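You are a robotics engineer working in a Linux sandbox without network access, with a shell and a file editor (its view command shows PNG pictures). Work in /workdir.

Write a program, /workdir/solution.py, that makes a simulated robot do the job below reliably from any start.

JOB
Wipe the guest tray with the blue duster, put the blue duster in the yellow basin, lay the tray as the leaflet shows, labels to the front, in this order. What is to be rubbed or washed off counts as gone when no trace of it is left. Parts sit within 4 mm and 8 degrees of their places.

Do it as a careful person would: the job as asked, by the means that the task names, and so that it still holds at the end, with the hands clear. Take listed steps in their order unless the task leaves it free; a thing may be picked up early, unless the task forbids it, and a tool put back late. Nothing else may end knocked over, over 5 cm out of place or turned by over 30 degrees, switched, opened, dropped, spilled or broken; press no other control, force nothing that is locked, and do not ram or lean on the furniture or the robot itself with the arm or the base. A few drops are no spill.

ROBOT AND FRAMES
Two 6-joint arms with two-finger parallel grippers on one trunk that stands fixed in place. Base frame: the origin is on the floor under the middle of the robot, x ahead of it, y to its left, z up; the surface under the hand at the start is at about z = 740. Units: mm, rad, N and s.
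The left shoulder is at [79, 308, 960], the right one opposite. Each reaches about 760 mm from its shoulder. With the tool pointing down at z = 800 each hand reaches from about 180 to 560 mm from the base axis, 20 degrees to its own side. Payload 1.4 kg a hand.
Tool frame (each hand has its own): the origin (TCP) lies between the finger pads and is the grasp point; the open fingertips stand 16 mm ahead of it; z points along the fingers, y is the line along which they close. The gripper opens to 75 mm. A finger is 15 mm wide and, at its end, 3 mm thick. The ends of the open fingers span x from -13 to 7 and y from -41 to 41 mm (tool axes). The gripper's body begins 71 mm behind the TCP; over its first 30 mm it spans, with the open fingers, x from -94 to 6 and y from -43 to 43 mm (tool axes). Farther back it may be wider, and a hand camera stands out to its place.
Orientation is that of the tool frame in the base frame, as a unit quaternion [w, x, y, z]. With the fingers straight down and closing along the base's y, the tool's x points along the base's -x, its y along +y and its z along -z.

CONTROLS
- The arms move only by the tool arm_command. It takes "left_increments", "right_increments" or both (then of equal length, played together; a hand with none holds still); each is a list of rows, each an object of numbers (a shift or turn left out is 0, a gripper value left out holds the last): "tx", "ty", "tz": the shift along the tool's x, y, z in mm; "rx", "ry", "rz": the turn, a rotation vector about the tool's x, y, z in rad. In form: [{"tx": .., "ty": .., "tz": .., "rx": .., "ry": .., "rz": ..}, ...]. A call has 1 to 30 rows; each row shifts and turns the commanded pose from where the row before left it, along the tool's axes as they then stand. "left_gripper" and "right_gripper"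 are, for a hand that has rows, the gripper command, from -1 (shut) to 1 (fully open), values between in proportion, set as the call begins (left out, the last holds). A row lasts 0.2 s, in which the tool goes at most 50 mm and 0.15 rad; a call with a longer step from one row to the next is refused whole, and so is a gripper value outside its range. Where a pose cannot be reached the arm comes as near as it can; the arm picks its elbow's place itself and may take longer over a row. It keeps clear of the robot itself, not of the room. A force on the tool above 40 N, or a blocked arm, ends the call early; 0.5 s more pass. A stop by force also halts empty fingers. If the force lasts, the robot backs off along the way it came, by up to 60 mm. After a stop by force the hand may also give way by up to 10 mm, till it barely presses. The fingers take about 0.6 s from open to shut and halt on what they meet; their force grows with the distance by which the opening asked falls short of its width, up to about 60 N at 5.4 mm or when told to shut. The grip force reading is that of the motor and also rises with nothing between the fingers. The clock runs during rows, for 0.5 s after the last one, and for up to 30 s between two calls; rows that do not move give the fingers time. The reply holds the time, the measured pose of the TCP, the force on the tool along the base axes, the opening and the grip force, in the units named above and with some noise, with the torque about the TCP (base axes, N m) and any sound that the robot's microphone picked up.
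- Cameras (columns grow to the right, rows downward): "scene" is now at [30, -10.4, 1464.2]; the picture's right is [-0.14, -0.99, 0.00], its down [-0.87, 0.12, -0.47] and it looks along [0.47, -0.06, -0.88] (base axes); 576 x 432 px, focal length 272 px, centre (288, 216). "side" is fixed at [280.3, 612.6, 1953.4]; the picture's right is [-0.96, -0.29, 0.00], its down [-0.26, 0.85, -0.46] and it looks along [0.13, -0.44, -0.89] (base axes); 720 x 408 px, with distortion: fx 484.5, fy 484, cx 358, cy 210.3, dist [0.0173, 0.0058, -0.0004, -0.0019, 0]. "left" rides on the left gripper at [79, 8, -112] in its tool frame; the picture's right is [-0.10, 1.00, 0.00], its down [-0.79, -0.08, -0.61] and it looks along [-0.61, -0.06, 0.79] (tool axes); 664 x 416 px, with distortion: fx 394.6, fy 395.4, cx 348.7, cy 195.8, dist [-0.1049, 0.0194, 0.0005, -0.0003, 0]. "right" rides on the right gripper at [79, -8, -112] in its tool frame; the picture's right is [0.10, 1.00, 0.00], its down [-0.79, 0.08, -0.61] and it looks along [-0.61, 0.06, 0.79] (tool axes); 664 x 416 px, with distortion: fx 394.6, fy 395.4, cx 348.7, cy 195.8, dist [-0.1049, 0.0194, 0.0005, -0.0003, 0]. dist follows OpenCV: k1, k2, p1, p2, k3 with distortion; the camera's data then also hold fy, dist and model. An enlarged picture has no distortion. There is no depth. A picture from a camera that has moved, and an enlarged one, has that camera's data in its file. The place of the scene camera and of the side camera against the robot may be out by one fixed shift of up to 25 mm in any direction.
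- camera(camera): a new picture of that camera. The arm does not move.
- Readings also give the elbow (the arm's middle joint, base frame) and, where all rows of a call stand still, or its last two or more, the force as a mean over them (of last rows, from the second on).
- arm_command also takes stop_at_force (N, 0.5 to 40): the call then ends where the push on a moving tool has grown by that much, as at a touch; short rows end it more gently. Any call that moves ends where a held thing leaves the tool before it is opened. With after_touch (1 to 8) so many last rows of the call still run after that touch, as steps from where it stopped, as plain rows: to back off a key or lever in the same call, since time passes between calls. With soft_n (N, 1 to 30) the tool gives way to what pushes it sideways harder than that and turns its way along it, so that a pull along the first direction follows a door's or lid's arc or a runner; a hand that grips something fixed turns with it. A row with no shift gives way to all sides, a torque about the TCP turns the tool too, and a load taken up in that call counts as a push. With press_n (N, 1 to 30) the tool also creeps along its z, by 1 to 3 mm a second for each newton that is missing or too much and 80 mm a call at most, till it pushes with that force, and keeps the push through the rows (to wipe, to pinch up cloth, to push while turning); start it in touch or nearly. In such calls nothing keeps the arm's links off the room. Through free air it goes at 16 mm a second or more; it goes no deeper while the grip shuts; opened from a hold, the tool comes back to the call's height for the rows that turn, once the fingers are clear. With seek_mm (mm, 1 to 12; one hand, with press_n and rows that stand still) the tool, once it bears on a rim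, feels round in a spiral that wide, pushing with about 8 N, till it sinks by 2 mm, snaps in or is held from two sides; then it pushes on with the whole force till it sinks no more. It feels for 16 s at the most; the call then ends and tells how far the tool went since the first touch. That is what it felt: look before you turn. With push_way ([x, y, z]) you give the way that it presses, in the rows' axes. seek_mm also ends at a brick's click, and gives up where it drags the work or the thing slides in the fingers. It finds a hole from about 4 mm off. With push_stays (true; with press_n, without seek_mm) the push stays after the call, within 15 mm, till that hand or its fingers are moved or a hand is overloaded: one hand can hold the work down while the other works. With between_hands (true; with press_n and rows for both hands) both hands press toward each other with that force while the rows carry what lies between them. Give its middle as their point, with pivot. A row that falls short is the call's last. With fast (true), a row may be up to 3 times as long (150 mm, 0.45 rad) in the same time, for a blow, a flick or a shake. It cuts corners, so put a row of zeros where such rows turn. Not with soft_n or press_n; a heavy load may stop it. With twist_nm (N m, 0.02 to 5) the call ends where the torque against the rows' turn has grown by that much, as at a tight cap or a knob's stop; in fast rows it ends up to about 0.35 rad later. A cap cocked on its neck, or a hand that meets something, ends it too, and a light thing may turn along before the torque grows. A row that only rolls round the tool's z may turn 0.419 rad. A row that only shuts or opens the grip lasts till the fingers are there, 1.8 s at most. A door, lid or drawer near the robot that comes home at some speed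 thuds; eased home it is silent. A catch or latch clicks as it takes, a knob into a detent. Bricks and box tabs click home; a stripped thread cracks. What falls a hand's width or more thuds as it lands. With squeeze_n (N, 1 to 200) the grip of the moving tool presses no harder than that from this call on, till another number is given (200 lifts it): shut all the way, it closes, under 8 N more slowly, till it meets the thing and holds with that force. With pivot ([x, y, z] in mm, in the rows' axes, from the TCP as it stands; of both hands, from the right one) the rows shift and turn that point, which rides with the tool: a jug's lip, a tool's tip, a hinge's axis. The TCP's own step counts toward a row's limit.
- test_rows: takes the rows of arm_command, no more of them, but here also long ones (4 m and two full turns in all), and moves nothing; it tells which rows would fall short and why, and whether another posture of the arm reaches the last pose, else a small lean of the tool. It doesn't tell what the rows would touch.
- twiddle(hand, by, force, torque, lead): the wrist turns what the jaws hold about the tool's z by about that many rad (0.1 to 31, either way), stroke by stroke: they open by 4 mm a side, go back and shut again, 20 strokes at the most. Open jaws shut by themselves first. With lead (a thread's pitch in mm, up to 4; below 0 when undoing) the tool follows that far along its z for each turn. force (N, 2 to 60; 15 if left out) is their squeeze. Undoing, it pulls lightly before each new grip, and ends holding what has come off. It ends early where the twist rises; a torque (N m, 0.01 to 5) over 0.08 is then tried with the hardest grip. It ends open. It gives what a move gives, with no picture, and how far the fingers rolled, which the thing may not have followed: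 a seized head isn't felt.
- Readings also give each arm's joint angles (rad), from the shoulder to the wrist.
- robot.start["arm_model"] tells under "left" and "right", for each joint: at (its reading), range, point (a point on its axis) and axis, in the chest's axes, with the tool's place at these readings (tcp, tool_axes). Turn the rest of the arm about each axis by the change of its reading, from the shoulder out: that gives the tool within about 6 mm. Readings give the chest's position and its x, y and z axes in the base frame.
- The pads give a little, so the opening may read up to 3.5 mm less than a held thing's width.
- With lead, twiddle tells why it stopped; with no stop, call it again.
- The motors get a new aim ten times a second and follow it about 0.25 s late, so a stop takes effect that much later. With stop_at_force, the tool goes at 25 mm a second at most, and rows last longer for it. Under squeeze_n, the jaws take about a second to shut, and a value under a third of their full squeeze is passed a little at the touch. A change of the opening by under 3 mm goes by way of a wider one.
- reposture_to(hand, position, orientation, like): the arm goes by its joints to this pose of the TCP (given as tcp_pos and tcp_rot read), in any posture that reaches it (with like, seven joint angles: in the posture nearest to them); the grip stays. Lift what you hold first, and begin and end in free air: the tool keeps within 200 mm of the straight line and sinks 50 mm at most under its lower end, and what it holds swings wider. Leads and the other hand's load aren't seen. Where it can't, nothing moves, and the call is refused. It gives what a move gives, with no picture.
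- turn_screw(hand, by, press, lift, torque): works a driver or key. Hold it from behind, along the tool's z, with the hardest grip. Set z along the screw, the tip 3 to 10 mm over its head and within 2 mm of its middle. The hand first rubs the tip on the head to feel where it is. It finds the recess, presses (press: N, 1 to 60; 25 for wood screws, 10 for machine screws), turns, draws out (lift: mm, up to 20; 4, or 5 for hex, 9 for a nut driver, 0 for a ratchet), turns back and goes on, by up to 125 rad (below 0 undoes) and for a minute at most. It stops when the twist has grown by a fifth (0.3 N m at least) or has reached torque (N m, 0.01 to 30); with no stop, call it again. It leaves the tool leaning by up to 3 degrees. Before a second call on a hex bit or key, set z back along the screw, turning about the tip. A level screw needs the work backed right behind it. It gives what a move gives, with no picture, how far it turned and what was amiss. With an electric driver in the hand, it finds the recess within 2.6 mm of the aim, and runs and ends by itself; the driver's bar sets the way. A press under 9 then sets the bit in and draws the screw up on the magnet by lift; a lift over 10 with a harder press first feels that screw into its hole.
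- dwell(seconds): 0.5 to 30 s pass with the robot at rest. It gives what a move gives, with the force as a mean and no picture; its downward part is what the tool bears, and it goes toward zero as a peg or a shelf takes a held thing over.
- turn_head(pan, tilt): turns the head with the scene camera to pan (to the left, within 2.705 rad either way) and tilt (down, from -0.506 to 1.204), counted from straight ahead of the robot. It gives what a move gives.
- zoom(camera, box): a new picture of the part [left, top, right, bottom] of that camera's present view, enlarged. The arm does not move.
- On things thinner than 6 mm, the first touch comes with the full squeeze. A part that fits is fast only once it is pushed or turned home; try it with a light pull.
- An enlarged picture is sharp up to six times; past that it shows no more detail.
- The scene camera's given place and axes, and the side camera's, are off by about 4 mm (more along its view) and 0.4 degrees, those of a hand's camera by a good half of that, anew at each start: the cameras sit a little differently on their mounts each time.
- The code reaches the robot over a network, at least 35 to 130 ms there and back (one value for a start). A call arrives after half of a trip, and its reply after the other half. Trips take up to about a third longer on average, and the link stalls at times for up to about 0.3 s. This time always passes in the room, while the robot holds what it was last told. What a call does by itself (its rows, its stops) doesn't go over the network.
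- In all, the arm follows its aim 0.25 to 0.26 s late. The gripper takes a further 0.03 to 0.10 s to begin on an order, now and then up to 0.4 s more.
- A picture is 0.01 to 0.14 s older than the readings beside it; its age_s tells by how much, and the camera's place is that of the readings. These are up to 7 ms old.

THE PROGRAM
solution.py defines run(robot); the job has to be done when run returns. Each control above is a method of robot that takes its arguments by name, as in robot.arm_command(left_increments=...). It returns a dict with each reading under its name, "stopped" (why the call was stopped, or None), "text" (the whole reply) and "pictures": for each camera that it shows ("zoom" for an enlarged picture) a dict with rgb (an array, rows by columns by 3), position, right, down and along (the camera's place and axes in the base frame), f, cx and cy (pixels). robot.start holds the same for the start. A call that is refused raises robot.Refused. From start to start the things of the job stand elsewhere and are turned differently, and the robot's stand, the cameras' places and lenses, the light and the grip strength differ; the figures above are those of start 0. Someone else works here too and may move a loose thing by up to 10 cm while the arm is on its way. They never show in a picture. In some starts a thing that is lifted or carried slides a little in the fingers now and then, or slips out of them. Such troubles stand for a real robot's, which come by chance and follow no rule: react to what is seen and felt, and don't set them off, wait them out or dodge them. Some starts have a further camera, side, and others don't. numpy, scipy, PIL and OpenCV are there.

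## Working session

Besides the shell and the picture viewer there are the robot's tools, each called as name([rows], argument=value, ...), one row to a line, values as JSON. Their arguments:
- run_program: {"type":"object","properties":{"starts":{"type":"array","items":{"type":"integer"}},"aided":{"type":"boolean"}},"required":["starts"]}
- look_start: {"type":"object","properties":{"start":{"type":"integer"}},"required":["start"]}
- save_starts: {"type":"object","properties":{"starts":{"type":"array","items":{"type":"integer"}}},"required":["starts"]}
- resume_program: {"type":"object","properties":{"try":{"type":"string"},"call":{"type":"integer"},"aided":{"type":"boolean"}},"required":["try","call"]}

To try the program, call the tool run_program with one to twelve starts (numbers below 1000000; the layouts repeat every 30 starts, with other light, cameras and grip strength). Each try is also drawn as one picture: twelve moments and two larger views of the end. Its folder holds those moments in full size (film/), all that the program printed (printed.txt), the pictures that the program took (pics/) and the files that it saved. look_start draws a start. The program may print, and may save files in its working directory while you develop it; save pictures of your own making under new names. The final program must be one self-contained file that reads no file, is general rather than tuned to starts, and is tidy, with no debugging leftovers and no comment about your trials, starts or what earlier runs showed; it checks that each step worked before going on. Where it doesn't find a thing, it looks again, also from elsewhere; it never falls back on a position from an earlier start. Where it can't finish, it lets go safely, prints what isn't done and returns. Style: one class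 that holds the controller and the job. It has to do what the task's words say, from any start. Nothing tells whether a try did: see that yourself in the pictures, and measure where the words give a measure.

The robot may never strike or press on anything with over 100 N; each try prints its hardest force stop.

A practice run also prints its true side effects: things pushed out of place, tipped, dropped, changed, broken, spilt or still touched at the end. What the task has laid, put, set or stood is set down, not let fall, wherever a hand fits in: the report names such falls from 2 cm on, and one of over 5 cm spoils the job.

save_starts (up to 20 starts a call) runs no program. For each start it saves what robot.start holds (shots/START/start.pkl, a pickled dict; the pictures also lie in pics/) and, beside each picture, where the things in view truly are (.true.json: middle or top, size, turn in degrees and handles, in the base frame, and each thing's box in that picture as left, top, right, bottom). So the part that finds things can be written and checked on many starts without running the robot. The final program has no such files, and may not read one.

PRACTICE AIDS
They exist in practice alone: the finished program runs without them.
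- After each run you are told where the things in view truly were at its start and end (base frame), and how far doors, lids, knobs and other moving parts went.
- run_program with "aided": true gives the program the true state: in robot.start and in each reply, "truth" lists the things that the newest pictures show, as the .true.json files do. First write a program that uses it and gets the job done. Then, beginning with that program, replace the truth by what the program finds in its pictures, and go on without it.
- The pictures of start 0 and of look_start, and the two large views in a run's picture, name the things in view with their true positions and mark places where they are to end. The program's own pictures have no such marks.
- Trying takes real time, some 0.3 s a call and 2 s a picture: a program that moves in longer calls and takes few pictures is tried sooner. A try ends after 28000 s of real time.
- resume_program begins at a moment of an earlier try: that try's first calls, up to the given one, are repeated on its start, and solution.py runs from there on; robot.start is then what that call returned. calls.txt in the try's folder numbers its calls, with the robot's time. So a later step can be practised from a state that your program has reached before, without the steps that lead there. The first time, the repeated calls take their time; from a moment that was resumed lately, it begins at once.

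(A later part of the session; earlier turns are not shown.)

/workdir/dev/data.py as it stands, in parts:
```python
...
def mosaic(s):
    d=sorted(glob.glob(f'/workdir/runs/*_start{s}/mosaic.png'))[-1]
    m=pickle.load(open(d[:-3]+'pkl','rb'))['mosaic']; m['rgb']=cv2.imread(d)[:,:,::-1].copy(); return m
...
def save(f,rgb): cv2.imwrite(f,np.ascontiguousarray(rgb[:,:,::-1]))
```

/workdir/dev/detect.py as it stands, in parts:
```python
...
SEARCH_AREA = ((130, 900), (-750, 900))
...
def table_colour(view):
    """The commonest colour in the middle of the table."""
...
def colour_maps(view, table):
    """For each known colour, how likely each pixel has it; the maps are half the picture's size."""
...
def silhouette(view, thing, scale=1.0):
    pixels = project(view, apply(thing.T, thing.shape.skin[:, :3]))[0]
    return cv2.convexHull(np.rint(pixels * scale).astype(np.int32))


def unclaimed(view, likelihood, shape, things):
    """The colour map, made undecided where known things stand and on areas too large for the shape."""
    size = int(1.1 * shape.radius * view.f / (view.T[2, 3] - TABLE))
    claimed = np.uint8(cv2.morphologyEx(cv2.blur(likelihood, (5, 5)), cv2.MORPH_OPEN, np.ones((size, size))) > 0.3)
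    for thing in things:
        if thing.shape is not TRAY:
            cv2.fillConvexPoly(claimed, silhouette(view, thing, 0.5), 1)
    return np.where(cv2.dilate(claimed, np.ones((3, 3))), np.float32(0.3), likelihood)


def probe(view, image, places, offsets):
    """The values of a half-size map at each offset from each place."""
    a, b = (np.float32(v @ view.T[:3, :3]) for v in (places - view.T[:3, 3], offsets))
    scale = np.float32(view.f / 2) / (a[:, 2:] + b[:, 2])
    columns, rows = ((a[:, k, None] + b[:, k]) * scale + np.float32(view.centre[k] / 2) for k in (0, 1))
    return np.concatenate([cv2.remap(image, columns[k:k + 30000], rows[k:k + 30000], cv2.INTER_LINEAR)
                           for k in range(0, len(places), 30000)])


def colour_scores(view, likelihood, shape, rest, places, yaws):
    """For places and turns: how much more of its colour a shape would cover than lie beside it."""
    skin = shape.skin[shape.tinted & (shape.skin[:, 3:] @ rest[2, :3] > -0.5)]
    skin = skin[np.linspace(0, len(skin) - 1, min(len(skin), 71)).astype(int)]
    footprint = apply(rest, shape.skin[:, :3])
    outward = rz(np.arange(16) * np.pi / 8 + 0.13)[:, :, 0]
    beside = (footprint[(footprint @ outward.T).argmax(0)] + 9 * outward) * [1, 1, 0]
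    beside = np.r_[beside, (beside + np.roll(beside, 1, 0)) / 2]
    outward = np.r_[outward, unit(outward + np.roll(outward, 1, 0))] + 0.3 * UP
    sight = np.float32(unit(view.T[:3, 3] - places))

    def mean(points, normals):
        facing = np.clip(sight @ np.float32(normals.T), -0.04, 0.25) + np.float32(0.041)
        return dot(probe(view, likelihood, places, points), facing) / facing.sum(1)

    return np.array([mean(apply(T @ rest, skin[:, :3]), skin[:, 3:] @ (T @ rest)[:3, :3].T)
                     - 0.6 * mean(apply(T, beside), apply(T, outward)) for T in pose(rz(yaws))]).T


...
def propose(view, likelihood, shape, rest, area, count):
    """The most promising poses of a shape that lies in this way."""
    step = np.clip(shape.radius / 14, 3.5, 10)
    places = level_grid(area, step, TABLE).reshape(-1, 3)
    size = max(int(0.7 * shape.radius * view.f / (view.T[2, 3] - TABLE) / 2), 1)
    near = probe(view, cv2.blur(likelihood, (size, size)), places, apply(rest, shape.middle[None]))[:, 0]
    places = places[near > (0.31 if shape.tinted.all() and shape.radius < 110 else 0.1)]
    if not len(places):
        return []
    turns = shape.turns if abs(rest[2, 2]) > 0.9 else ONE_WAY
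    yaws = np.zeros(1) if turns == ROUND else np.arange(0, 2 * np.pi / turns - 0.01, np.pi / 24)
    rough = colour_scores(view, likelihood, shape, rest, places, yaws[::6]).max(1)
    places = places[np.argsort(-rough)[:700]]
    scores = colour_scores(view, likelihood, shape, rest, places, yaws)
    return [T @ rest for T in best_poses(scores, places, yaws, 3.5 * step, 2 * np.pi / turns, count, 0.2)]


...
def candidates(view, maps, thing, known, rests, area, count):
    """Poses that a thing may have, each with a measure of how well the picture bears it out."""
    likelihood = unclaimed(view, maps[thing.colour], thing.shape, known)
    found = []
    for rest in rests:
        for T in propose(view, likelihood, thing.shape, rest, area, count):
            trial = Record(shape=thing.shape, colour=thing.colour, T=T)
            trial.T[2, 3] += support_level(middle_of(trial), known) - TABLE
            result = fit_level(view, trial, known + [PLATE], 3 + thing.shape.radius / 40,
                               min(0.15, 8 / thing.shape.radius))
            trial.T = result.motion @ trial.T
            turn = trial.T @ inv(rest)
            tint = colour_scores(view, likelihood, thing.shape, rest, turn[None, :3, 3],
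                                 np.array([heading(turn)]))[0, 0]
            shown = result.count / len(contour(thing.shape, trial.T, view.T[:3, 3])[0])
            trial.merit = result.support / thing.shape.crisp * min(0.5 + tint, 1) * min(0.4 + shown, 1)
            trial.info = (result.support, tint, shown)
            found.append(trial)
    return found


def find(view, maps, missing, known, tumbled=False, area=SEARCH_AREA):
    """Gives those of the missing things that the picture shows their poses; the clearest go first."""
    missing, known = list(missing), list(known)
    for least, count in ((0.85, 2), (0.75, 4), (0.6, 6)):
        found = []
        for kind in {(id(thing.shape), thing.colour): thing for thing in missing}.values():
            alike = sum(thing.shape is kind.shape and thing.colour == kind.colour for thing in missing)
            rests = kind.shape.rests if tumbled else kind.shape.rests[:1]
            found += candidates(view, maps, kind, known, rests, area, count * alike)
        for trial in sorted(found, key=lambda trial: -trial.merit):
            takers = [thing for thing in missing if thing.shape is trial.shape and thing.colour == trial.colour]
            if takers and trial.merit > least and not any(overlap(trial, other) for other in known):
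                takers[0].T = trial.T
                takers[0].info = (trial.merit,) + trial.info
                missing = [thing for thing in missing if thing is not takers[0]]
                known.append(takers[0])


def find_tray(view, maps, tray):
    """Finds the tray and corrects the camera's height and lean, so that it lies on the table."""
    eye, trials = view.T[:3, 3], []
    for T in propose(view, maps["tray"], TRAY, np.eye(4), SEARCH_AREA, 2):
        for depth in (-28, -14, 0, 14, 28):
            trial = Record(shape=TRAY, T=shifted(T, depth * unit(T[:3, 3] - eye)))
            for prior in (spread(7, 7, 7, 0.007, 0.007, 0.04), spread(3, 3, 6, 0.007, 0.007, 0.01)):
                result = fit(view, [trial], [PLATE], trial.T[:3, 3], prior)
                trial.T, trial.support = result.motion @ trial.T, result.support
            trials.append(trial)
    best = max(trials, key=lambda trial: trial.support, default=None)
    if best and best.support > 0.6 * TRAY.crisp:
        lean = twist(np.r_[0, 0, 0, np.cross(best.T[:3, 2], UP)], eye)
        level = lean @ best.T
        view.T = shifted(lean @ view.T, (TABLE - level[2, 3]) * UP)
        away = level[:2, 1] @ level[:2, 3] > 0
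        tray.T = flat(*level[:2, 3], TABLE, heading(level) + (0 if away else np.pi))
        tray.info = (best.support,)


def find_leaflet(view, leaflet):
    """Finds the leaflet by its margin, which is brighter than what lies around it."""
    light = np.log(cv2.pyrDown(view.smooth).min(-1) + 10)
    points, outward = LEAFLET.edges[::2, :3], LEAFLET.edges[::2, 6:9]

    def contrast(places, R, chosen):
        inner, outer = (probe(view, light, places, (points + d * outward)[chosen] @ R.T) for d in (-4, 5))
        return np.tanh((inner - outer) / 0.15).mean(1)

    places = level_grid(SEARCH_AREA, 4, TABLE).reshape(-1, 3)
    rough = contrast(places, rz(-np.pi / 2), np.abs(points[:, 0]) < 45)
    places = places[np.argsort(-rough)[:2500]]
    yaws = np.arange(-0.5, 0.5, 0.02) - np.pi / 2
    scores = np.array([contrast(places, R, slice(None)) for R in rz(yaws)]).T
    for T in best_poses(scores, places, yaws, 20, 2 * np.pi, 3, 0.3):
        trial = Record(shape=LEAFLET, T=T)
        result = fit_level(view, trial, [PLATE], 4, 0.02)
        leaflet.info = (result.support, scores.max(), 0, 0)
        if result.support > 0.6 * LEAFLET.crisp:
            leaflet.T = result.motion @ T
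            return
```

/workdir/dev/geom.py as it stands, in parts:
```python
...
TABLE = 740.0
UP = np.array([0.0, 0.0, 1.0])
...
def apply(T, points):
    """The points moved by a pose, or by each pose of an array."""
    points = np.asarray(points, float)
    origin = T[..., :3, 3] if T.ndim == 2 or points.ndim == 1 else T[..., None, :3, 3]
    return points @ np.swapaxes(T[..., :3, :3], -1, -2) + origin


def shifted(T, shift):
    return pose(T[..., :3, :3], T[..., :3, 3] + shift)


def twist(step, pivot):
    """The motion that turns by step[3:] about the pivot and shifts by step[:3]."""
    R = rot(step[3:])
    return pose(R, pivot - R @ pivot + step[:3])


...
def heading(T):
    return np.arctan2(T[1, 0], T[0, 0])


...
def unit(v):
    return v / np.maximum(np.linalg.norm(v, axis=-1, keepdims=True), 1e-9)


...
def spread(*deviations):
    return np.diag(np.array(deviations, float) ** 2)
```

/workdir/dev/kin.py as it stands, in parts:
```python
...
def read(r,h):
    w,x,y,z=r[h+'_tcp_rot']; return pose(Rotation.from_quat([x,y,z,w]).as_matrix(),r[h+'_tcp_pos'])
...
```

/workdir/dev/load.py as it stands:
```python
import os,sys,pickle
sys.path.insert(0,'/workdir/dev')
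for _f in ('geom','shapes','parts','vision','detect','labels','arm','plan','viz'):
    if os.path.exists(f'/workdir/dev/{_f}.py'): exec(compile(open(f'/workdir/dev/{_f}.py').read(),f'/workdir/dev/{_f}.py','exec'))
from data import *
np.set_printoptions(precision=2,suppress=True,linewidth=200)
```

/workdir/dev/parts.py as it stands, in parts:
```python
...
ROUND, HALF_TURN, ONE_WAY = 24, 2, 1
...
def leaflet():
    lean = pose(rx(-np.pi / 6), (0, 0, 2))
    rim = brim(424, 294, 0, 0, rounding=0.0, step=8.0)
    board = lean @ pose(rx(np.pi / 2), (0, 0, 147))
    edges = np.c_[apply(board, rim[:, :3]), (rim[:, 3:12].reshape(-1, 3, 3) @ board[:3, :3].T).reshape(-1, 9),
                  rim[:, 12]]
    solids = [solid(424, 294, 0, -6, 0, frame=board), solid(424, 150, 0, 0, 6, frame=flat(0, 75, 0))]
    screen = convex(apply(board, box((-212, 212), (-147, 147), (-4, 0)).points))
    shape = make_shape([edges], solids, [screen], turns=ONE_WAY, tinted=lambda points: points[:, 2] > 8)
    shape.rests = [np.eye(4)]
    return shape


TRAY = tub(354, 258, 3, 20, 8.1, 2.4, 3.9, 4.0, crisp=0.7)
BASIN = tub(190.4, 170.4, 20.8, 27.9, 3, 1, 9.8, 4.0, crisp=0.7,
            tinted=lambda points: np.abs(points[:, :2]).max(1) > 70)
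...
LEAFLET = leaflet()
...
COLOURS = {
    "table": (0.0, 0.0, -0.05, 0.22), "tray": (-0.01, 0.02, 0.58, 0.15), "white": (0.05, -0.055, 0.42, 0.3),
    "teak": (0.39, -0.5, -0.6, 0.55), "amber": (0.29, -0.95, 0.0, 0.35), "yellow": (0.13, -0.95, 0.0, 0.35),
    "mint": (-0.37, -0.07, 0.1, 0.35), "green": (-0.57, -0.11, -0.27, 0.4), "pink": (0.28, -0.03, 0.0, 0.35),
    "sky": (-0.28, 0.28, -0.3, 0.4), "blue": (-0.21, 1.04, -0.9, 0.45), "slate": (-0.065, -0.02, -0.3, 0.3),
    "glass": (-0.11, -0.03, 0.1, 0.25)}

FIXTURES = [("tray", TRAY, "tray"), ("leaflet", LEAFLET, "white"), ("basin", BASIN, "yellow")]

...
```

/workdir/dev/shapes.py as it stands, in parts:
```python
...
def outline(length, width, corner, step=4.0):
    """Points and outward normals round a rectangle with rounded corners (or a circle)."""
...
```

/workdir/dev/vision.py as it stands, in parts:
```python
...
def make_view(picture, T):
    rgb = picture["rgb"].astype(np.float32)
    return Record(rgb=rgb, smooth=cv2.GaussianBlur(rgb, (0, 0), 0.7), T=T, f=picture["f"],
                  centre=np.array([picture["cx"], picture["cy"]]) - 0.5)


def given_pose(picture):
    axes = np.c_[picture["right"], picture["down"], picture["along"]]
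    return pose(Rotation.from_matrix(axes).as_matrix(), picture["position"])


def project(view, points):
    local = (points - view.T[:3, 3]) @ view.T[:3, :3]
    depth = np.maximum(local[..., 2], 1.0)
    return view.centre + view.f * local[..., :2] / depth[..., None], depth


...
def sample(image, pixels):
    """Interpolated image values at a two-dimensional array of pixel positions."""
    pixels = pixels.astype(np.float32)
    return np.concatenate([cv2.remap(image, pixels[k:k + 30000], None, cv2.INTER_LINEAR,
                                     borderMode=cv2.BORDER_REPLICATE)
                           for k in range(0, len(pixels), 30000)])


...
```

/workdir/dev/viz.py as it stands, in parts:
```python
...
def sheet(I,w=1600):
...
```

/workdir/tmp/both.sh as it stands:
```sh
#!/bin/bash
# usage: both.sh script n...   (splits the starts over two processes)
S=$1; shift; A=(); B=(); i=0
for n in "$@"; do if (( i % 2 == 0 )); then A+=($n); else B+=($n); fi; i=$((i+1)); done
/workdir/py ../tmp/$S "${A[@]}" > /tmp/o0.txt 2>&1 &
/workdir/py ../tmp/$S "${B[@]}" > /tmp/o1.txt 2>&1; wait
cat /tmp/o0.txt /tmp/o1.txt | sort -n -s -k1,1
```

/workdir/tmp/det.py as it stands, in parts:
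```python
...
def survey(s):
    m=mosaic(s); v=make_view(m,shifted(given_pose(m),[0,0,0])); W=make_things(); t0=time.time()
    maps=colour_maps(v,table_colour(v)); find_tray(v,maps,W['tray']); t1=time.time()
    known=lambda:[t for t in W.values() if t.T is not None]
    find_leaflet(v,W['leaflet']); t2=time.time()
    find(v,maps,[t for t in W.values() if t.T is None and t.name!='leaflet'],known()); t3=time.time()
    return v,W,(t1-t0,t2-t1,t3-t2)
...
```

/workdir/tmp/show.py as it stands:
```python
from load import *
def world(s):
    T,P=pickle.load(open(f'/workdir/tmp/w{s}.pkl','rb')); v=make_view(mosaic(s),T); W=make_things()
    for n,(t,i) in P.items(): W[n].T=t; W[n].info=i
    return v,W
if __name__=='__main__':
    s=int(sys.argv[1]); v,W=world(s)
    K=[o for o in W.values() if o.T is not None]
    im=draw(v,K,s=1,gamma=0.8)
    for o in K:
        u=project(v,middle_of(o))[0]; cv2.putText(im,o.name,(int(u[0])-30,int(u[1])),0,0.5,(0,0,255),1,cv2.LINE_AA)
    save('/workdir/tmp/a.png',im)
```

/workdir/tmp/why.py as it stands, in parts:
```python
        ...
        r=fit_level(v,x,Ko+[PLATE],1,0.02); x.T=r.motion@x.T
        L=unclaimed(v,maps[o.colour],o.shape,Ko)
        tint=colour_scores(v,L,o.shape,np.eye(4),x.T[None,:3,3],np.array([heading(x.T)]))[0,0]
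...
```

View /workdir/tmp/a.png

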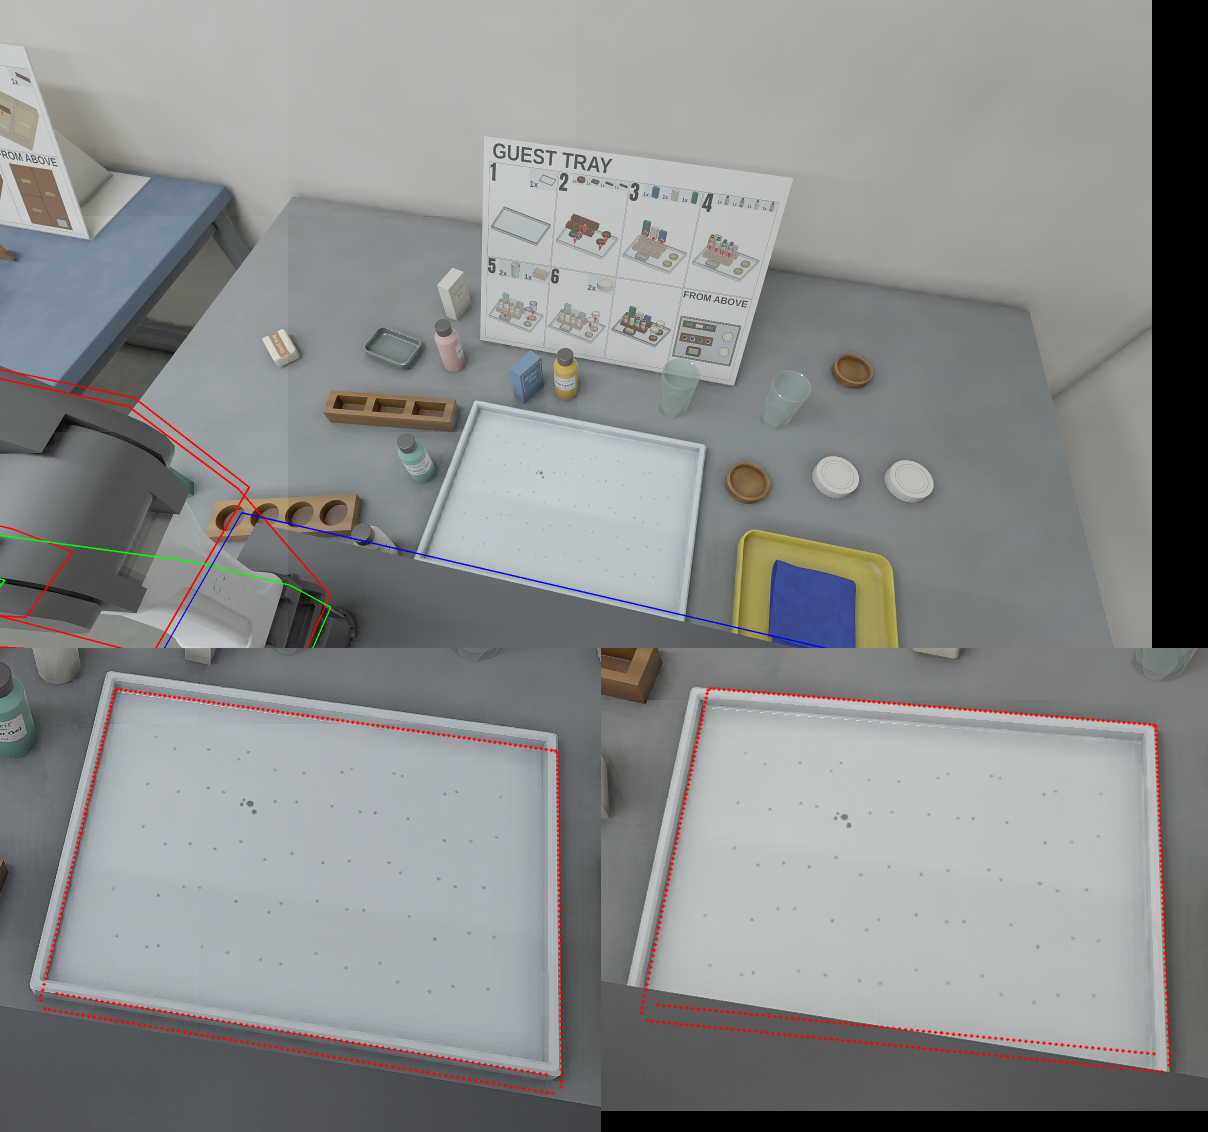

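```bash
cd /workdir && python3 - <<'E'
p='dev/detect.py'; s=open(p).read()
a=s.index("def unclaimed"); b=s.index("def probe")
s=s[:a]+'''def unclaimed(view, maps, sought, things):
    """The map of a thing's colour, made undecided where others stand and on areas too large for it."""
    likelihood = maps[sought.colour]
    size = int(1.1 * sought.shape.radius * view.f / (view.T[2, 3] - TABLE))
    taken = np.uint8(cv2.morphologyEx(cv2.blur(likelihood, (5, 5)), cv2.MORPH_OPEN, np.ones((size, size))) > 0.3)
    covered = np.zeros_like(taken)
    for thing in things:
        if thing.shape is not TRAY:
            alike = sought.colour in (thing.colour, "white", "slate")
            cv2.fillConvexPoly(taken if alike else covered, silhouette(view, thing, 0.5), 1)
    likelihood = np.maximum(likelihood, covered * np.float32(0.3))
    return np.where(cv2.dilate(taken, np.ones((3, 3))), np.float32(0.3), likelihood)


def leak(view, likelihood, thing):
    """How much of a colour lies just outside a thing's outline."""
    inside = cv2.fillConvexPoly(np.zeros(likelihood.shape, np.uint8), silhouette(view, thing, 0.5), 1)
    margin = cv2.dilate(inside, np.ones((9, 9))) > cv2.dilate(inside, np.ones((5, 5)))
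    return likelihood[margin].sum() / max(margin.sum(), 1)


'''+s[b:]
s=s.replace("unclaimed(view, maps[thing.colour], thing.shape, known)","unclaimed(view, maps, thing, known)")
s=s.replace('''    outward = np.r_[outward, unit(outward + np.roll(outward, 1, 0))] + 0.3 * UP
''','''    outward = np.r_[outward, unit(outward + np.roll(outward, 1, 0))]
    beside, outward = np.r_[beside, beside + footprint[:, 2].max() * UP], np.r_[outward, -outward] + 0.1 * UP
''')
s=s.replace("- 0.6 * mean(apply(T, beside)","- 0.7 * mean(apply(T, beside)")
s=s.replace("step = np.clip(shape.radius / 14, 3.5, 10)","step = np.clip(shape.radius / 20, 3.5, 10)")
s=s.replace("places = places[near > (0.31 if shape.tinted.all() and shape.radius < 110 else 0.1)]","places = places[near > (0.31 if shape.radius < 110 else 0.05)]")
s=s.replace("size = max(int(0.7 * shape.radius * view.f / (view.T[2, 3] - TABLE) / 2), 1)","size = max(int(0.6 * shape.radius * view.f / (view.T[2, 3] - TABLE)), 1)")
s=s.replace("    size = max(int(0.6 * shape.radius * view.f / (view.T[2, 3] - TABLE)), 1)\n    near = probe(view, cv2.blur(likelihood, (size, size)), places, apply(rest, shape.middle[None]))[:, 0]\n    places = places[near > (0.31 if shape.radius < 110 else 0.05)]",
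"    size = int(0.3 * shape.radius * view.f / (view.T[2, 3] - TABLE)) + 1\n    near = cv2.dilate(cv2.blur(likelihood, (5, 5)), np.ones((size, size)))\n    places = places[probe(view, near, places, apply(rest, shape.middle[None]))[:, 0] > (0.5 if shape is not BASIN else 0)]")
s=s.replace("(0.5 if shape is not BASIN else 0)]","0.5]").replace("size = int(0.3 * shape.radius * view.f","size = int((0.7 if shape is BASIN else 0.3) * shape.radius * view.f")
s=s.replace("for least, count in ((0.85, 2), (0.75, 4), (0.6, 6)):","for least, count in ((0.9, 3), (0.8, 5), (0.65, 7)):")
s=s.replace("trial.merit = result.support / thing.shape.crisp * min(0.5 + tint, 1) * min(0.4 + shown, 1)","trial.merit = result.support / thing.shape.crisp * min(0.65 + 0.5 * tint, 1) * min(0.4 + shown, 1)")
s=s.replace('''    best = max(trials, key=lambda trial: trial.support, default=None)''','''    best = max(trials, key=lambda trial: trial.support - leak(view, maps["tray"], trial), default=None)''')
s=s.replace("if result.support > 0.6 * LEAFLET.crisp:","if result.support > 0.6 * LEAFLET.crisp:")
open(p,'w').write(s)
p='dev/parts.py'; s=open(p).read()
a=s.index('    "table": (0.0'); b=s.index("FIXTURES =")
s=s[:a]+'''    "table": (0.0, 0.0, -0.05, 0.22), "tray": (-0.01, 0.02, 0.58, 0.15), "white": (0.05, -0.055, 0.42, 0.3),
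    "teak": (0.39, -0.5, -0.6, 0.55), "yellow": (0.21, -0.95, 0.0, 0.35), "green": (-0.46, -0.09, -0.1, 0.45),
    "pink": (0.28, -0.03, 0.0, 0.35), "sky": (-0.28, 0.28, -0.3, 0.4), "blue": (-0.21, 1.04, -0.9, 0.45),
    "slate": (-0.065, -0.02, -0.3, 0.3), "glass": (-0.11, -0.03, 0.1, 0.25)}

'''+s[b:]
s=s.replace('"mint"','"green"').replace('"amber"','"yellow"')
s=s.replace("turns=ONE_WAY, tinted=lambda points: points[:, 2] > 8)","turns=ONE_WAY)")
open(p,'w').write(s)
p='tmp/why.py'; s=open(p).read()
s=s.replace("maps[o.colour],o.shape,Ko)","maps,o,Ko)")
open(p,'w').write(s)
E
tmp/both.sh det.py $(seq 0 29) | sed -e "s/('leaflet', [^)]*)//" | cut -c1-250
```

```text
0 [1.  0.3 7. ] missing ['soap', 'front glass', 'back cover', 'front cover'] shift [-14.  -6.] scale 0.9667 rms 6.0 [('tray', 16.4, 1), ('basin', 19.3, 0), ('bottle stand', 8.5, 0), ('shampoo', 6.9, 0), ('conditioner', 7.1, 0), ('body lotion', 3.4, 0
1 [1.1 0.3 2.8] missing [] shift [5. 2.] scale 1.0007 rms 1.2 [('soap dish', 4.1, 0)] weak []
2 [0.9 0.3 2.4] missing [] shift [7. 5.] scale 1.0002 rms 0.5 [] weak []
3 [1.  0.3 2.9] missing [] shift [-4. -3.] scale 1.0007 rms 0.7 [] weak [, ('basin', [0.82, 0.6, 0.63, 1.0]), ('back glass', [0.84, 0.5, 0.55, 1.0]), ('front glass', [0.78, 0.48, 0.48, 1.0])]
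4 [1.1 0.3 2.5] missing [] shift [-2. -4.] scale 0.9999 rms 0.4 [] weak []
5 [1.  0.3 2.2] missing [] shift [-2.  4.] scale 1.0004 rms 0.5 [] weak []
6 [1.1 0.3 2.3] missing [] shift [2. 9.] scale 1.0001 rms 0.5 [] weak []
7 [1.1 0.3 2.7] missing [] shift [-5.  4.] scale 1.0000 rms 0.4 [] weak [, ('back glass', [0.82, 0.51, 0.46, 1.0]), ('front glass', [0.79, 0.51, 0.43, 1.0])]
8 [1.1 0.3 3. ] missing [] shift [-4. -9.] scale 1.0011 rms 1.1 [('shower cap', 3.4, -14)] weak [, ('shower cap', [0.76, 0.61, 0.75, 0.73])]
9 [1.  0.3 2.5] missing [] shift [ 1. -1.] scale 1.0007 rms 0.5 [] weak [, ('front glass', [0.77, 0.5, 0.4, 1.0])]
10 [1.2 0.3 2.6] missing [] shift [4. 4.] scale 1.0003 rms 0.5 [] weak []
11 [1.  0.3 2.5] missing [] shift [-3.  4.] scale 1.0009 rms 0.5 [] weak []
12 [0.9 0.3 6.5] missing ['basin', 'bottle stand', 'shampoo', 'front glass', 'back cover', 'front cover'] shift [-18.  -2.] scale 0.9651 rms 6.6 [('tray', 15.7, 0), ('conditioner', 6.9, 0), ('shower gel', 5.4, 0), ('body lotion', 13.3, 0), ('dental k
13 [1.2 0.3 2.6] missing [] shift [-4. -6.] scale 1.0002 rms 0.4 [] weak []
14 [1.2 0.3 2.9] missing [] shift [8. 7.] scale 1.0008 rms 0.6 [] weak [, ('front glass', [0.83, 0.52, 0.44, 1.0])]
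15 [1.1 0.3 2.5] missing [] shift [8. 5.] scale 1.0011 rms 0.6 [] weak [, ('front glass', [0.82, 0.52, 0.45, 1.0])]
16 [1.1 0.3 3.3] missing [] shift [ 1. -4.] scale 1.0004 rms 0.6 [] weak [, ('front glass', [0.85, 0.51, 0.55, 1.0])]
17 [1.2 0.3 3.1] missing [] shift [-1. -5.] scale 1.0007 rms 0.6 [] weak []
18 [0.8 0.3 2.5] missing [] shift [2. 5.] scale 1.0002 rms 0.5 [] weak []
19 [1.1 0.3 2.8] missing [] shift [ 1. -4.] scale 1.0009 rms 1.0 [('soap dish', 3.4, 0)] weak [, ('front coaster', [0.73, 0.54, 0.58, 1.0])]
20 [1.1 0.3 2.6] missing [] shift [5. 6.] scale 1.0001 rms 0.4 [] weak [, ('front glass', [0.83, 0.5, 0.52, 1.0])]
21 [1.1 0.3 2.3] missing [] shift [6. 3.] scale 1.0006 rms 1.0 [('soap dish', 3.5, 0)] weak []
22 [1.2 0.3 2.5] missing ['shampoo', 'body lotion'] shift [3. 2.] scale 1.0002 rms 0.5 [] weak []
23 [1.1 0.3 2.8] missing [] shift [-3.  0.] scale 1.0001 rms 0.4 [] weak [, ('front coaster', [0.75, 0.56, 0.58, 1.0])]
24 [1.1 0.3 2.3] missing [] shift [ 0. -6.] scale 0.9998 rms 0.5 [] weak []
25 [1.1 0.3 2.3] missing [] shift [-4. -2.] scale 1.0014 rms 0.9 [('soap dish', 2.9, 0)] weak [, ('front glass', [0.83, 0.51, 0.5, 1.0])]
26 [1.1 0.2 2.4] missing ['vanity kit'] shift [ 2. -9.] scale 1.0000 rms 0.4 [] weak []
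27 [0.7 0.2 3. ] missing [] shift [3. 2.] scale 1.0001 rms 0.9 [('soap dish', 2.6, 0)] weak [, ('basin', [0.78, 0.68, 0.39, 0.54]), ('soap dish', [0.78, 0.47, 0.53, 0.78]), ('front glass', [0.84, 0.52, 0.47, 1.0])]
28 [1.1 0.2 4.1] missing ['shampoo'] shift [-9. -6.] scale 1.0013 rms 0.8 [] weak [, ('basin', [0.79, 0.56, 0.66, 1.0]), ('bottle stand', [0.65, 0.52, 0.47, 1.0]), ('front glass', [0.84, 0.49, 0.57, 1.0])]
29 [0.9 0.3 3.7] missing ['dental kit', 'conditioner', 'shampoo'] shift [-1.  6.] scale 1.0006 rms 1.0 [('soap dish', 3.2, 0)] weak [, ('basin', [0.77, 0.7, 0.37, 0.53]), ('front glass', [0.85, 0.55, 0.41, 1.0])]
```

```bash
cd /workdir && cat > tmp/t.py <<'E'
import sys; sys.path.insert(0,'/workdir/tmp')
from show import *
I=[]
for s in (0,12):
    m=mosaic(s); view=make_view(m,given_pose(m)); maps=colour_maps(view,table_colour(view)); eye=view.T[:3,3]
    for T in propose(view, maps["tray"], TRAY, np.eye(4), SEARCH_AREA, 2):
        print(s,T[:3,3],heading(T))
        for depth in (-28, -14, 0, 14, 28):
            trial = Record(shape=TRAY, T=shifted(T, depth * unit(T[:3, 3] - eye)))
            for prior in (spread(7, 7, 7, 0.007, 0.007, 0.04), spread(3, 3, 6, 0.007, 0.007, 0.01)):
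                result = fit(view, [trial], [PLATE], trial.T[:3, 3], prior)
                trial.T, trial.support = result.motion @ trial.T, result.support
            print('  ',depth,trial.T[:3,3],round(trial.support,2),round(leak(view,maps['tray'],trial),2),result.count)
    I.append(np.repeat((maps['tray']*255).astype('u1')[200:,300:900,None],3,2))
save('/workdir/tmp/a.png',sheet(I,1300))
E
./py ../tmp/t.py
```

```text
0 [460. -50. 740.] 3.010692959690218
   -28 [438.83 -57.26 742.89] 0.8 0.32 368
   -14 [438.83 -57.26 742.89] 0.8 0.32 368
   0 [455.55 -54.94 720.11] 0.67 0.76 368
   14 [466.86 -54.83 719.44] 0.59 0.65 368
   28 [466.88 -54.83 719.44] 0.59 0.65 368
0 [480. -80. 740.] 2.748893571891069
   -28 [464.14 -78.09 754.84] 0.06 0.37 368
   -14 [465.73 -77.46 751.92] 0.06 0.37 368
   0 [478.15 -77.28 738.31] 0.05 0.4 368
   14 [484.35 -78.2  728.98] 0.05 0.43 368
   28 [498.21 -78.23 718.29] 0.05 0.44 368
12 [330.  20. 740.] 1.7016960206944711
   -28 [306.41  28.4  737.86] 0.94 0.18 205
   -14 [309.24  27.34 732.96] 0.93 0.19 206
   0 [312.29  26.25 727.81] 0.95 0.15 206
   14 [312.29  26.25 727.81] 0.95 0.15 206
   28 [321.96  31.11 710.18] 0.89 0.34 210
12 [340. -20. 740.] 1.7016960206944711
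   -28 [303.51 -19.5  747.35] 0.56 0.18 204
   -14 [308.14 -21.72 739.53] 0.55 0.18 206
   0 [316.56 -25.85 725.17] 0.55 0.19 208
   14 [323.94 -29.49 712.55] 0.52 0.19 217
   28 [329.2  -32.08 703.56] 0.5 0.21 232
```

View /workdir/tmp/a.png

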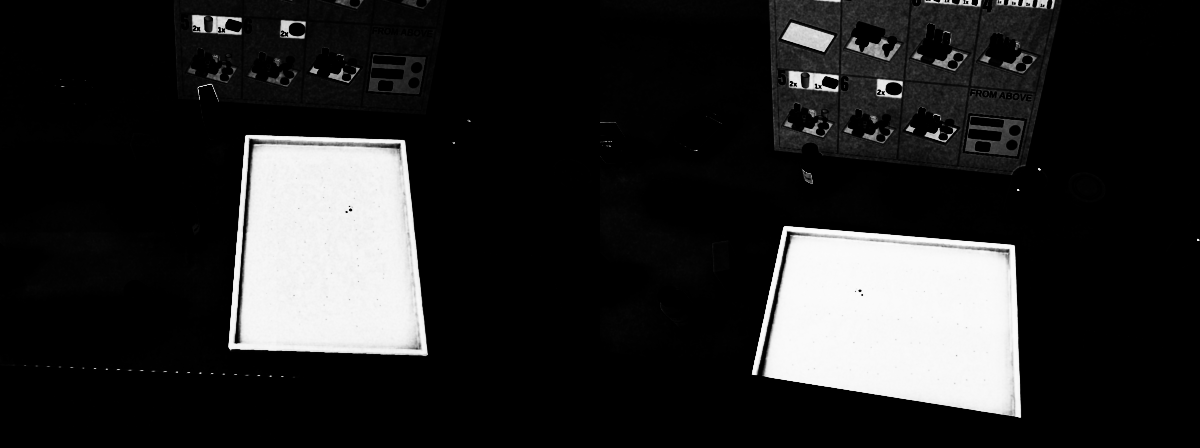

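```bash
cd /workdir && python3 - <<'E'
p='dev/detect.py'; s=open(p).read()
a=s.index("def leak"); b=s.index("def probe")
s=s[:a]+s[b:]
a=s.index("def find_tray"); b=s.index("        lean = twist(")
s=s[:a]+'''def find_tray(view, maps, tray):
    """Finds the tray and corrects the camera's height and lean, so that it lies on the table."""
    mask = cv2.morphologyEx(cv2.medianBlur(maps["tray"], 3), cv2.MORPH_CLOSE, np.ones((13, 13)))
    mask = np.dstack([100 + 100 * cv2.pyrUp(mask)] * 3)
    masked = Record(rgb=mask, smooth=mask, T=view.T, f=view.f, centre=view.centre)
    eye, trials = view.T[:3, 3], []
    for T in propose(view, maps["tray"], TRAY, np.eye(4), SEARCH_AREA, 2):
        trial = Record(shape=TRAY, T=T)
        along = np.r_[25 * unit(T[:3, 3] - eye), 0, 0, 0]
        for picture, prior in ((masked, spread(10, 10, 5, 0.002, 0.002, 0.06) + np.outer(along, along)),
                               (masked, spread(4, 4, 3, 0.004, 0.004, 0.01) + np.outer(along, along) / 4),
                               (view, spread(1, 1, 1, 0.007, 0.007, 0.003) + np.outer(along, along) / 25)):
            result = fit(picture, [trial], [PLATE], trial.T[:3, 3], prior)
            trial.T, trial.support = result.motion @ trial.T, result.support
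        trials.append(trial)
    best = max(trials, key=lambda trial: trial.support, default=None)
    if best and best.support > 0.7 * TRAY.crisp:
'''+s[b:]
open(p,'w').write(s)
E
tmp/both.sh det.py $(seq 0 29) | sed -e "s/('leaflet', [^)]*)//" -e 's/weak.*//' | cut -c1-250; ./py ../tmp/why.py 1 8 19 21 26 28 29
```

```text
0 [0.5 0.3 2.4] missing [] shift [ 3. -0.] scale 0.9998 rms 0.4 [] 
1 [0.4 0.3 2.8] missing [] shift [4. 3.] scale 1.0009 rms 1.2 [('soap dish', 4.2, 1)] 
2 [0.4 0.3 2.3] missing [] shift [8. 5.] scale 1.0004 rms 0.5 [] 
3 [0.4 0.3 2.9] missing [] shift [-5. -3.] scale 1.0006 rms 0.6 [] 
4 [0.5 0.3 2.7] missing [] shift [-2. -3.] scale 0.9999 rms 0.5 [] 
5 [0.4 0.3 2.2] missing [] shift [-3.  4.] scale 1.0003 rms 0.4 [] 
6 [0.5 0.3 4.8] missing ['shampoo'] shift [-21.   4.] scale 0.9892 rms 4.5 [('basin', 3.3, -1), ('bottle stand', 4.3, 0), ('conditioner', 4.2, 0), ('body lotion', 4.2, 0), ('dental kit', 3.4, 1), ('vanity kit', 8.5, 0), ('shower cap', 4.0, 1), ('soap
7 [0.5 0.3 6.5] missing ['basin', 'conditioner'] shift [-33.   5.] scale 0.9903 rms 4.0 [('bottle stand', 3.0, 0), ('shower gel', 3.6, 0), ('body lotion', 2.9, 0), ('carton rack', 3.2, 0), ('dental kit', 4.1, -1), ('shower cap', 2.6, 2), ('soap dish'
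8 [0.5 0.3 7.3] missing ['vanity kit', 'shampoo'] shift [-33. -11.] scale 0.9895 rms 4.8 [('basin', 5.2, 0), ('bottle stand', 4.8, 0), ('conditioner', 4.5, 0), ('shower gel', 5.1, 0), ('dental kit', 4.7, 2), ('shower cap', 6.3, -8), ('soap dish', 6.4
9 [0.4 0.3 2.9] missing [] shift [ 1. -1.] scale 1.0007 rms 0.5 [] 
10 [0.5 0.3 2.8] missing [] shift [4. 4.] scale 1.0003 rms 0.6 [] 
11 [0.5 0.3 2.7] missing [] shift [-3.  4.] scale 1.0015 rms 1.0 [('soap dish', 3.0, 0)] 
12 [0.4 0.3 3.1] missing ['shampoo'] shift [-2.  7.] scale 1.0009 rms 1.0 [('soap dish', 3.2, 0)] 
13 [0.5 0.3 2.6] missing [] shift [-4. -6.] scale 1.0002 rms 0.4 [] 
14 [0.5 0.3 2.9] missing [] shift [7. 7.] scale 1.0010 rms 0.7 [] 
15 [0.5 0.3 2.7] missing [] shift [8. 5.] scale 1.0017 rms 1.1 [('soap dish', 3.6, 1)] 
16 [0.5 0.3 3.4] missing [] shift [ 1. -4.] scale 1.0007 rms 1.1 [('soap dish', 3.4, 1)] 
17 [0.5 0.3 3.1] missing [] shift [-1. -5.] scale 1.0009 rms 0.7 [] 
18 [0.4 0.3 2.6] missing [] shift [2. 5.] scale 1.0003 rms 0.5 [] 
19 [0.4 0.3 2.8] missing [] shift [ 0. -4.] scale 1.0009 rms 1.0 [('soap dish', 3.2, 0)] 
20 [0.5 0.3 6.2] missing ['basin', 'shampoo'] shift [ 4. -2.] scale 0.9833 rms 3.7 [('tray', 5.3, 0), ('bottle stand', 3.5, 0), ('conditioner', 6.1, 0), ('carton rack', 2.9, 0), ('dental kit', 4.9, 0), ('vanity kit', 3.3, 0), ('shower cap', 4.5, -1),
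21 [0.4 0.3 2.3] missing [] shift [6. 4.] scale 1.0009 rms 1.1 [('soap dish', 3.4, 0)] 
22 [0.5 0.3 2.6] missing ['shampoo', 'body lotion'] shift [2. 2.] scale 1.0003 rms 0.5 [] 
23 [0.4 0.3 2.8] missing [] shift [-4. -0.] scale 0.9999 rms 0.5 [] 
24 [0.5 0.3 2.5] missing [] shift [-0. -5.] scale 0.9999 rms 0.5 [] 
25 [0.5 0.3 3. ] missing [] shift [-4. -1.] scale 1.0015 rms 0.9 [('soap dish', 2.8, 0)] 
26 [0.5 0.3 2.4] missing [] shift [ 2. -8.] scale 1.0001 rms 0.5 [] 
27 [0.3 0.3 3.4] missing [] shift [4. 2.] scale 1.0000 rms 0.4 [] 
28 [0.5 0.3 4.7] missing ['bottle stand', 'shampoo'] shift [-10.  -6.] scale 1.0014 rms 0.8 [] 
29 [0.4 0.3 4.2] missing ['dental kit', 'conditioner', 'shampoo'] shift [-0.  5.] scale 1.0006 rms 1.1 [('soap dish', 3.2, 0)] 
```

View /workdir/tmp/a.png

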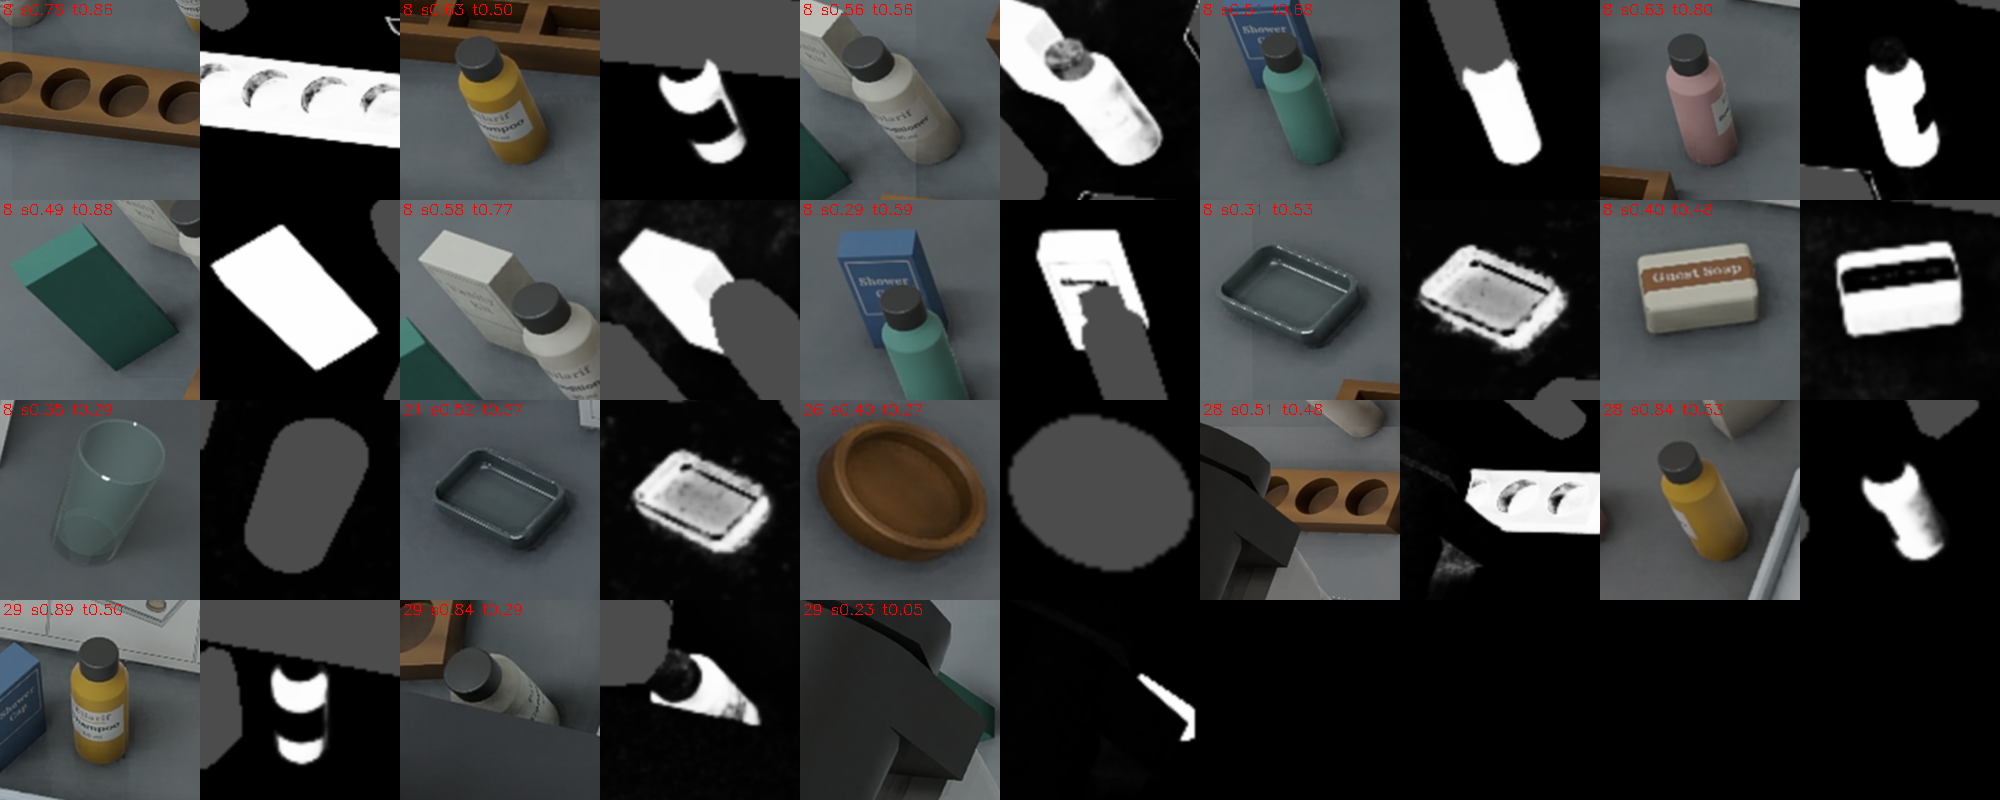

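```bash
cd /workdir && python3 - <<'E'
p='dev/detect.py'; s=open(p).read()
a=s.index("    eye, trials = view.T[:3, 3], []"); b=s.index("    best = max(trials")
s=s[:a]+'''    rim = Record(edges=TRAY.edges[TRAY.edges[:, 2] > 10], wall=TRAY.wall, screens=[])
    eye, trials = view.T[:3, 3], []
    for T in propose(view, maps["tray"], TRAY, np.eye(4), SEARCH_AREA, 2):
        depth = np.outer(*[np.r_[unit(T[:3, 3] - eye), 0, 0, 0]] * 2)
        for outline_shape in (rim, TRAY):
            trial = Record(T=T)
            for picture, trial.shape, prior in (
                    (masked, outline_shape, spread(10, 10, 5, 0.001, 0.001, 0.06) + 25 ** 2 * depth),
                    (masked, outline_shape, spread(4, 4, 3, 0.001, 0.001, 0.01) + 12 ** 2 * depth),
                    (view, TRAY, spread(1, 1, 1, 0.007, 0.007, 0.003) + 5 ** 2 * depth)):
                result = fit(picture, [trial], [PLATE], trial.T[:3, 3], prior)
                trial.T = result.motion @ trial.T
            trial.support = result.support - 3 * np.linalg.norm(trial.T[:2, 2])
            trials.append(trial)
'''+s[b:]
open(p,'w').write(s)
p='tmp/det.py'; s=open(p).read()
s=s.replace("find_leaflet(v,W['leaflet']); t2","find_leaflet(v,W['leaflet']); find(v,maps,[W['basin']],known()); t2")
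open(p,'w').write(s)
E
tmp/both.sh det.py $(seq 0 29) | sed -e "s/('leaflet', [^)]*)//" -e 's/weak.*//' | cut -c1-150
cat > tmp/t.py <<'E'
import sys; sys.path.insert(0,'/workdir/tmp')
from show import *
I=[]
for s in range(30):
    v,W=world(s); L=W['leaflet']; B=L.T@LEAFLET.solids[0].frame
    x,y=np.meshgrid(np.arange(100,216,0.45),np.arange(-45,-150,-0.45))
    im=sample(v.rgb,project(v,apply(B,np.stack([x,y,0*x],-1)))[0]); im=(255*(im/np.percentile(im,95)).clip(0,1)).astype('u1')
    cv2.putText(im,f'{s} {L.T[0,3]:.0f} {L.T[1,3]:.0f} {np.degrees(heading(L.T)):.0f}',(2,14),0,0.5,(255,0,0),1); I.append(im)
save('/workdir/tmp/a.png',sheet(I,1600))
E
./py ../tmp/t.py
```

```text
0 [0.7 0.6 1.9] missing [] shift [ 3. -0.] scale 0.9997 rms 0.4 [] 
1 [0.6 1.4 4.8] missing ['basin'] shift [  0. -10.] scale 0.9810 rms 5.1 [('tray', 2.7, 1), ('bottle stand', 5.5, 0), ('shampoo', 4.2, 0), ('shower ge
2 [0.6 0.5 2.2] missing [] shift [8. 5.] scale 1.0003 rms 0.5 [] 
3 [0.7 1.4 4.3] missing ['basin', 'front glass'] shift [-14. -10.] scale 0.9796 rms 5.7 [('bottle stand', 6.0, 1), ('shampoo', 6.1, 0), ('conditioner'
4 [0.7 1.5 5.8] missing ['basin'] shift [ -9. -14.] scale 0.9803 rms 3.8 [('tray', 3.6, 0), ('bottle stand', 4.9, 0), ('shampoo', 6.4, 0), ('condition
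5 [0.7 0.5 2. ] missing [] shift [-2.  4.] scale 1.0003 rms 0.4 [] 
6 [0.8 0.5 2. ] missing [] shift [2. 8.] scale 1.0000 rms 0.5 [] 
7 [0.7 1.4 5.4] missing ['basin', 'conditioner'] shift [-12.  -1.] scale 0.9808 rms 5.1 [('bottle stand', 4.9, 0), ('shampoo', 5.9, 0), ('body lotion'
8 [0.7 0.6 2.5] missing [] shift [-4. -9.] scale 1.0004 rms 0.6 [] 
9 [0.7 0.5 2.3] missing [] shift [ 1. -1.] scale 1.0009 rms 0.5 [] 
10 [0.8 1.6 5.6] missing ['basin'] shift [-4. -4.] scale 0.9791 rms 5.2 [('bottle stand', 3.9, 0), ('shampoo', 7.7, 0), ('conditioner', 3.4, 0), ('sho
11 [0.7 0.5 2.1] missing [] shift [-3.  4.] scale 1.0008 rms 0.5 [] 
12 [0.6 0.8 2.1] missing ['shampoo'] shift [-2.  8.] scale 1.0011 rms 1.0 [('soap dish', 3.2, 0)] 
13 [0.7 0.5 2.3] missing [] shift [-4. -6.] scale 1.0003 rms 1.2 [('soap dish', 4.3, 0)] 
14 [0.7 0.5 2.5] missing [] shift [8. 7.] scale 1.0008 rms 0.6 [] 
15 [0.7 1.4 5.4] missing ['basin', 'soap', 'front glass'] shift [-3. -2.] scale 0.9801 rms 4.7 [('tray', 2.6, 0), ('bottle stand', 5.7, 0), ('conditio
16 [0.7 1.4 6.8] missing ['basin', 'shampoo'] shift [ -0. -17.] scale 0.9815 rms 4.4 [('tray', 4.8, 0), ('bottle stand', 4.1, 1), ('conditioner', 6.4,
17 [0.8 1.5 7.1] missing ['basin', 'soap'] shift [ -6. -18.] scale 0.9782 rms 5.8 [('tray', 3.4, 0), ('bottle stand', 4.4, 0), ('shampoo', 6.8, 0), ('
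18 [0.6 0.6 2.1] missing [] shift [2. 5.] scale 1.0003 rms 0.5 [] 
19 [0.7 1.6 5.1] missing ['front coaster', 'soap', 'front glass'] shift [-12. -10.] scale 0.9728 rms 6.4 [('tray', 10.7, 0), ('basin', 13.7, 1), ('bot
20 [0.7 1.4 5.6] missing ['basin', 'shampoo'] shift [ 4. -2.] scale 0.9832 rms 3.8 [('tray', 5.3, 0), ('bottle stand', 3.5, 0), ('conditioner', 6.2, 0
21 [0.7 1.4 2.9] missing [] shift [-2. -8.] scale 0.9775 rms 6.1 [('tray', 10.0, 0), ('basin', 12.8, 0), ('bottle stand', 4.8, 1), ('shampoo', 7.4, 0)
22 [0.7 0.5 2.1] missing ['shampoo', 'body lotion'] shift [2. 2.] scale 1.0002 rms 0.5 [] 
23 [0.7 0.6 2.6] missing [] shift [-3.  0.] scale 1.0000 rms 0.5 [] 
24 [0.7 1.  1.9] missing [] shift [ 0. -7.] scale 0.9997 rms 0.5 [] 
25 [0.8 1.4 4.8] missing ['basin'] shift [-12.  -8.] scale 0.9795 rms 5.5 [('tray', 8.5, 0), ('bottle stand', 5.3, -1), ('shampoo', 3.7, 0), ('conditi
26 [0.7 1.5 4.7] missing ['basin'] shift [  0. -18.] scale 0.9832 rms 4.0 [('tray', 2.9, 0), ('bottle stand', 5.2, 1), ('shampoo', 3.7, 0), ('conditio
27 [0.5 1.1 2.1] missing [] shift [3. 2.] scale 1.0004 rms 0.9 [('soap dish', 2.8, 0)] 
28 [0.7 1.4 2.8] missing [] shift [-9. -6.] scale 1.0013 rms 0.7 [] 
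29 [0.7 1.1 2.5] missing ['dental kit', 'conditioner'] shift [-1.  6.] scale 1.0006 rms 1.0 [('soap dish', 3.2, 0)] 
```

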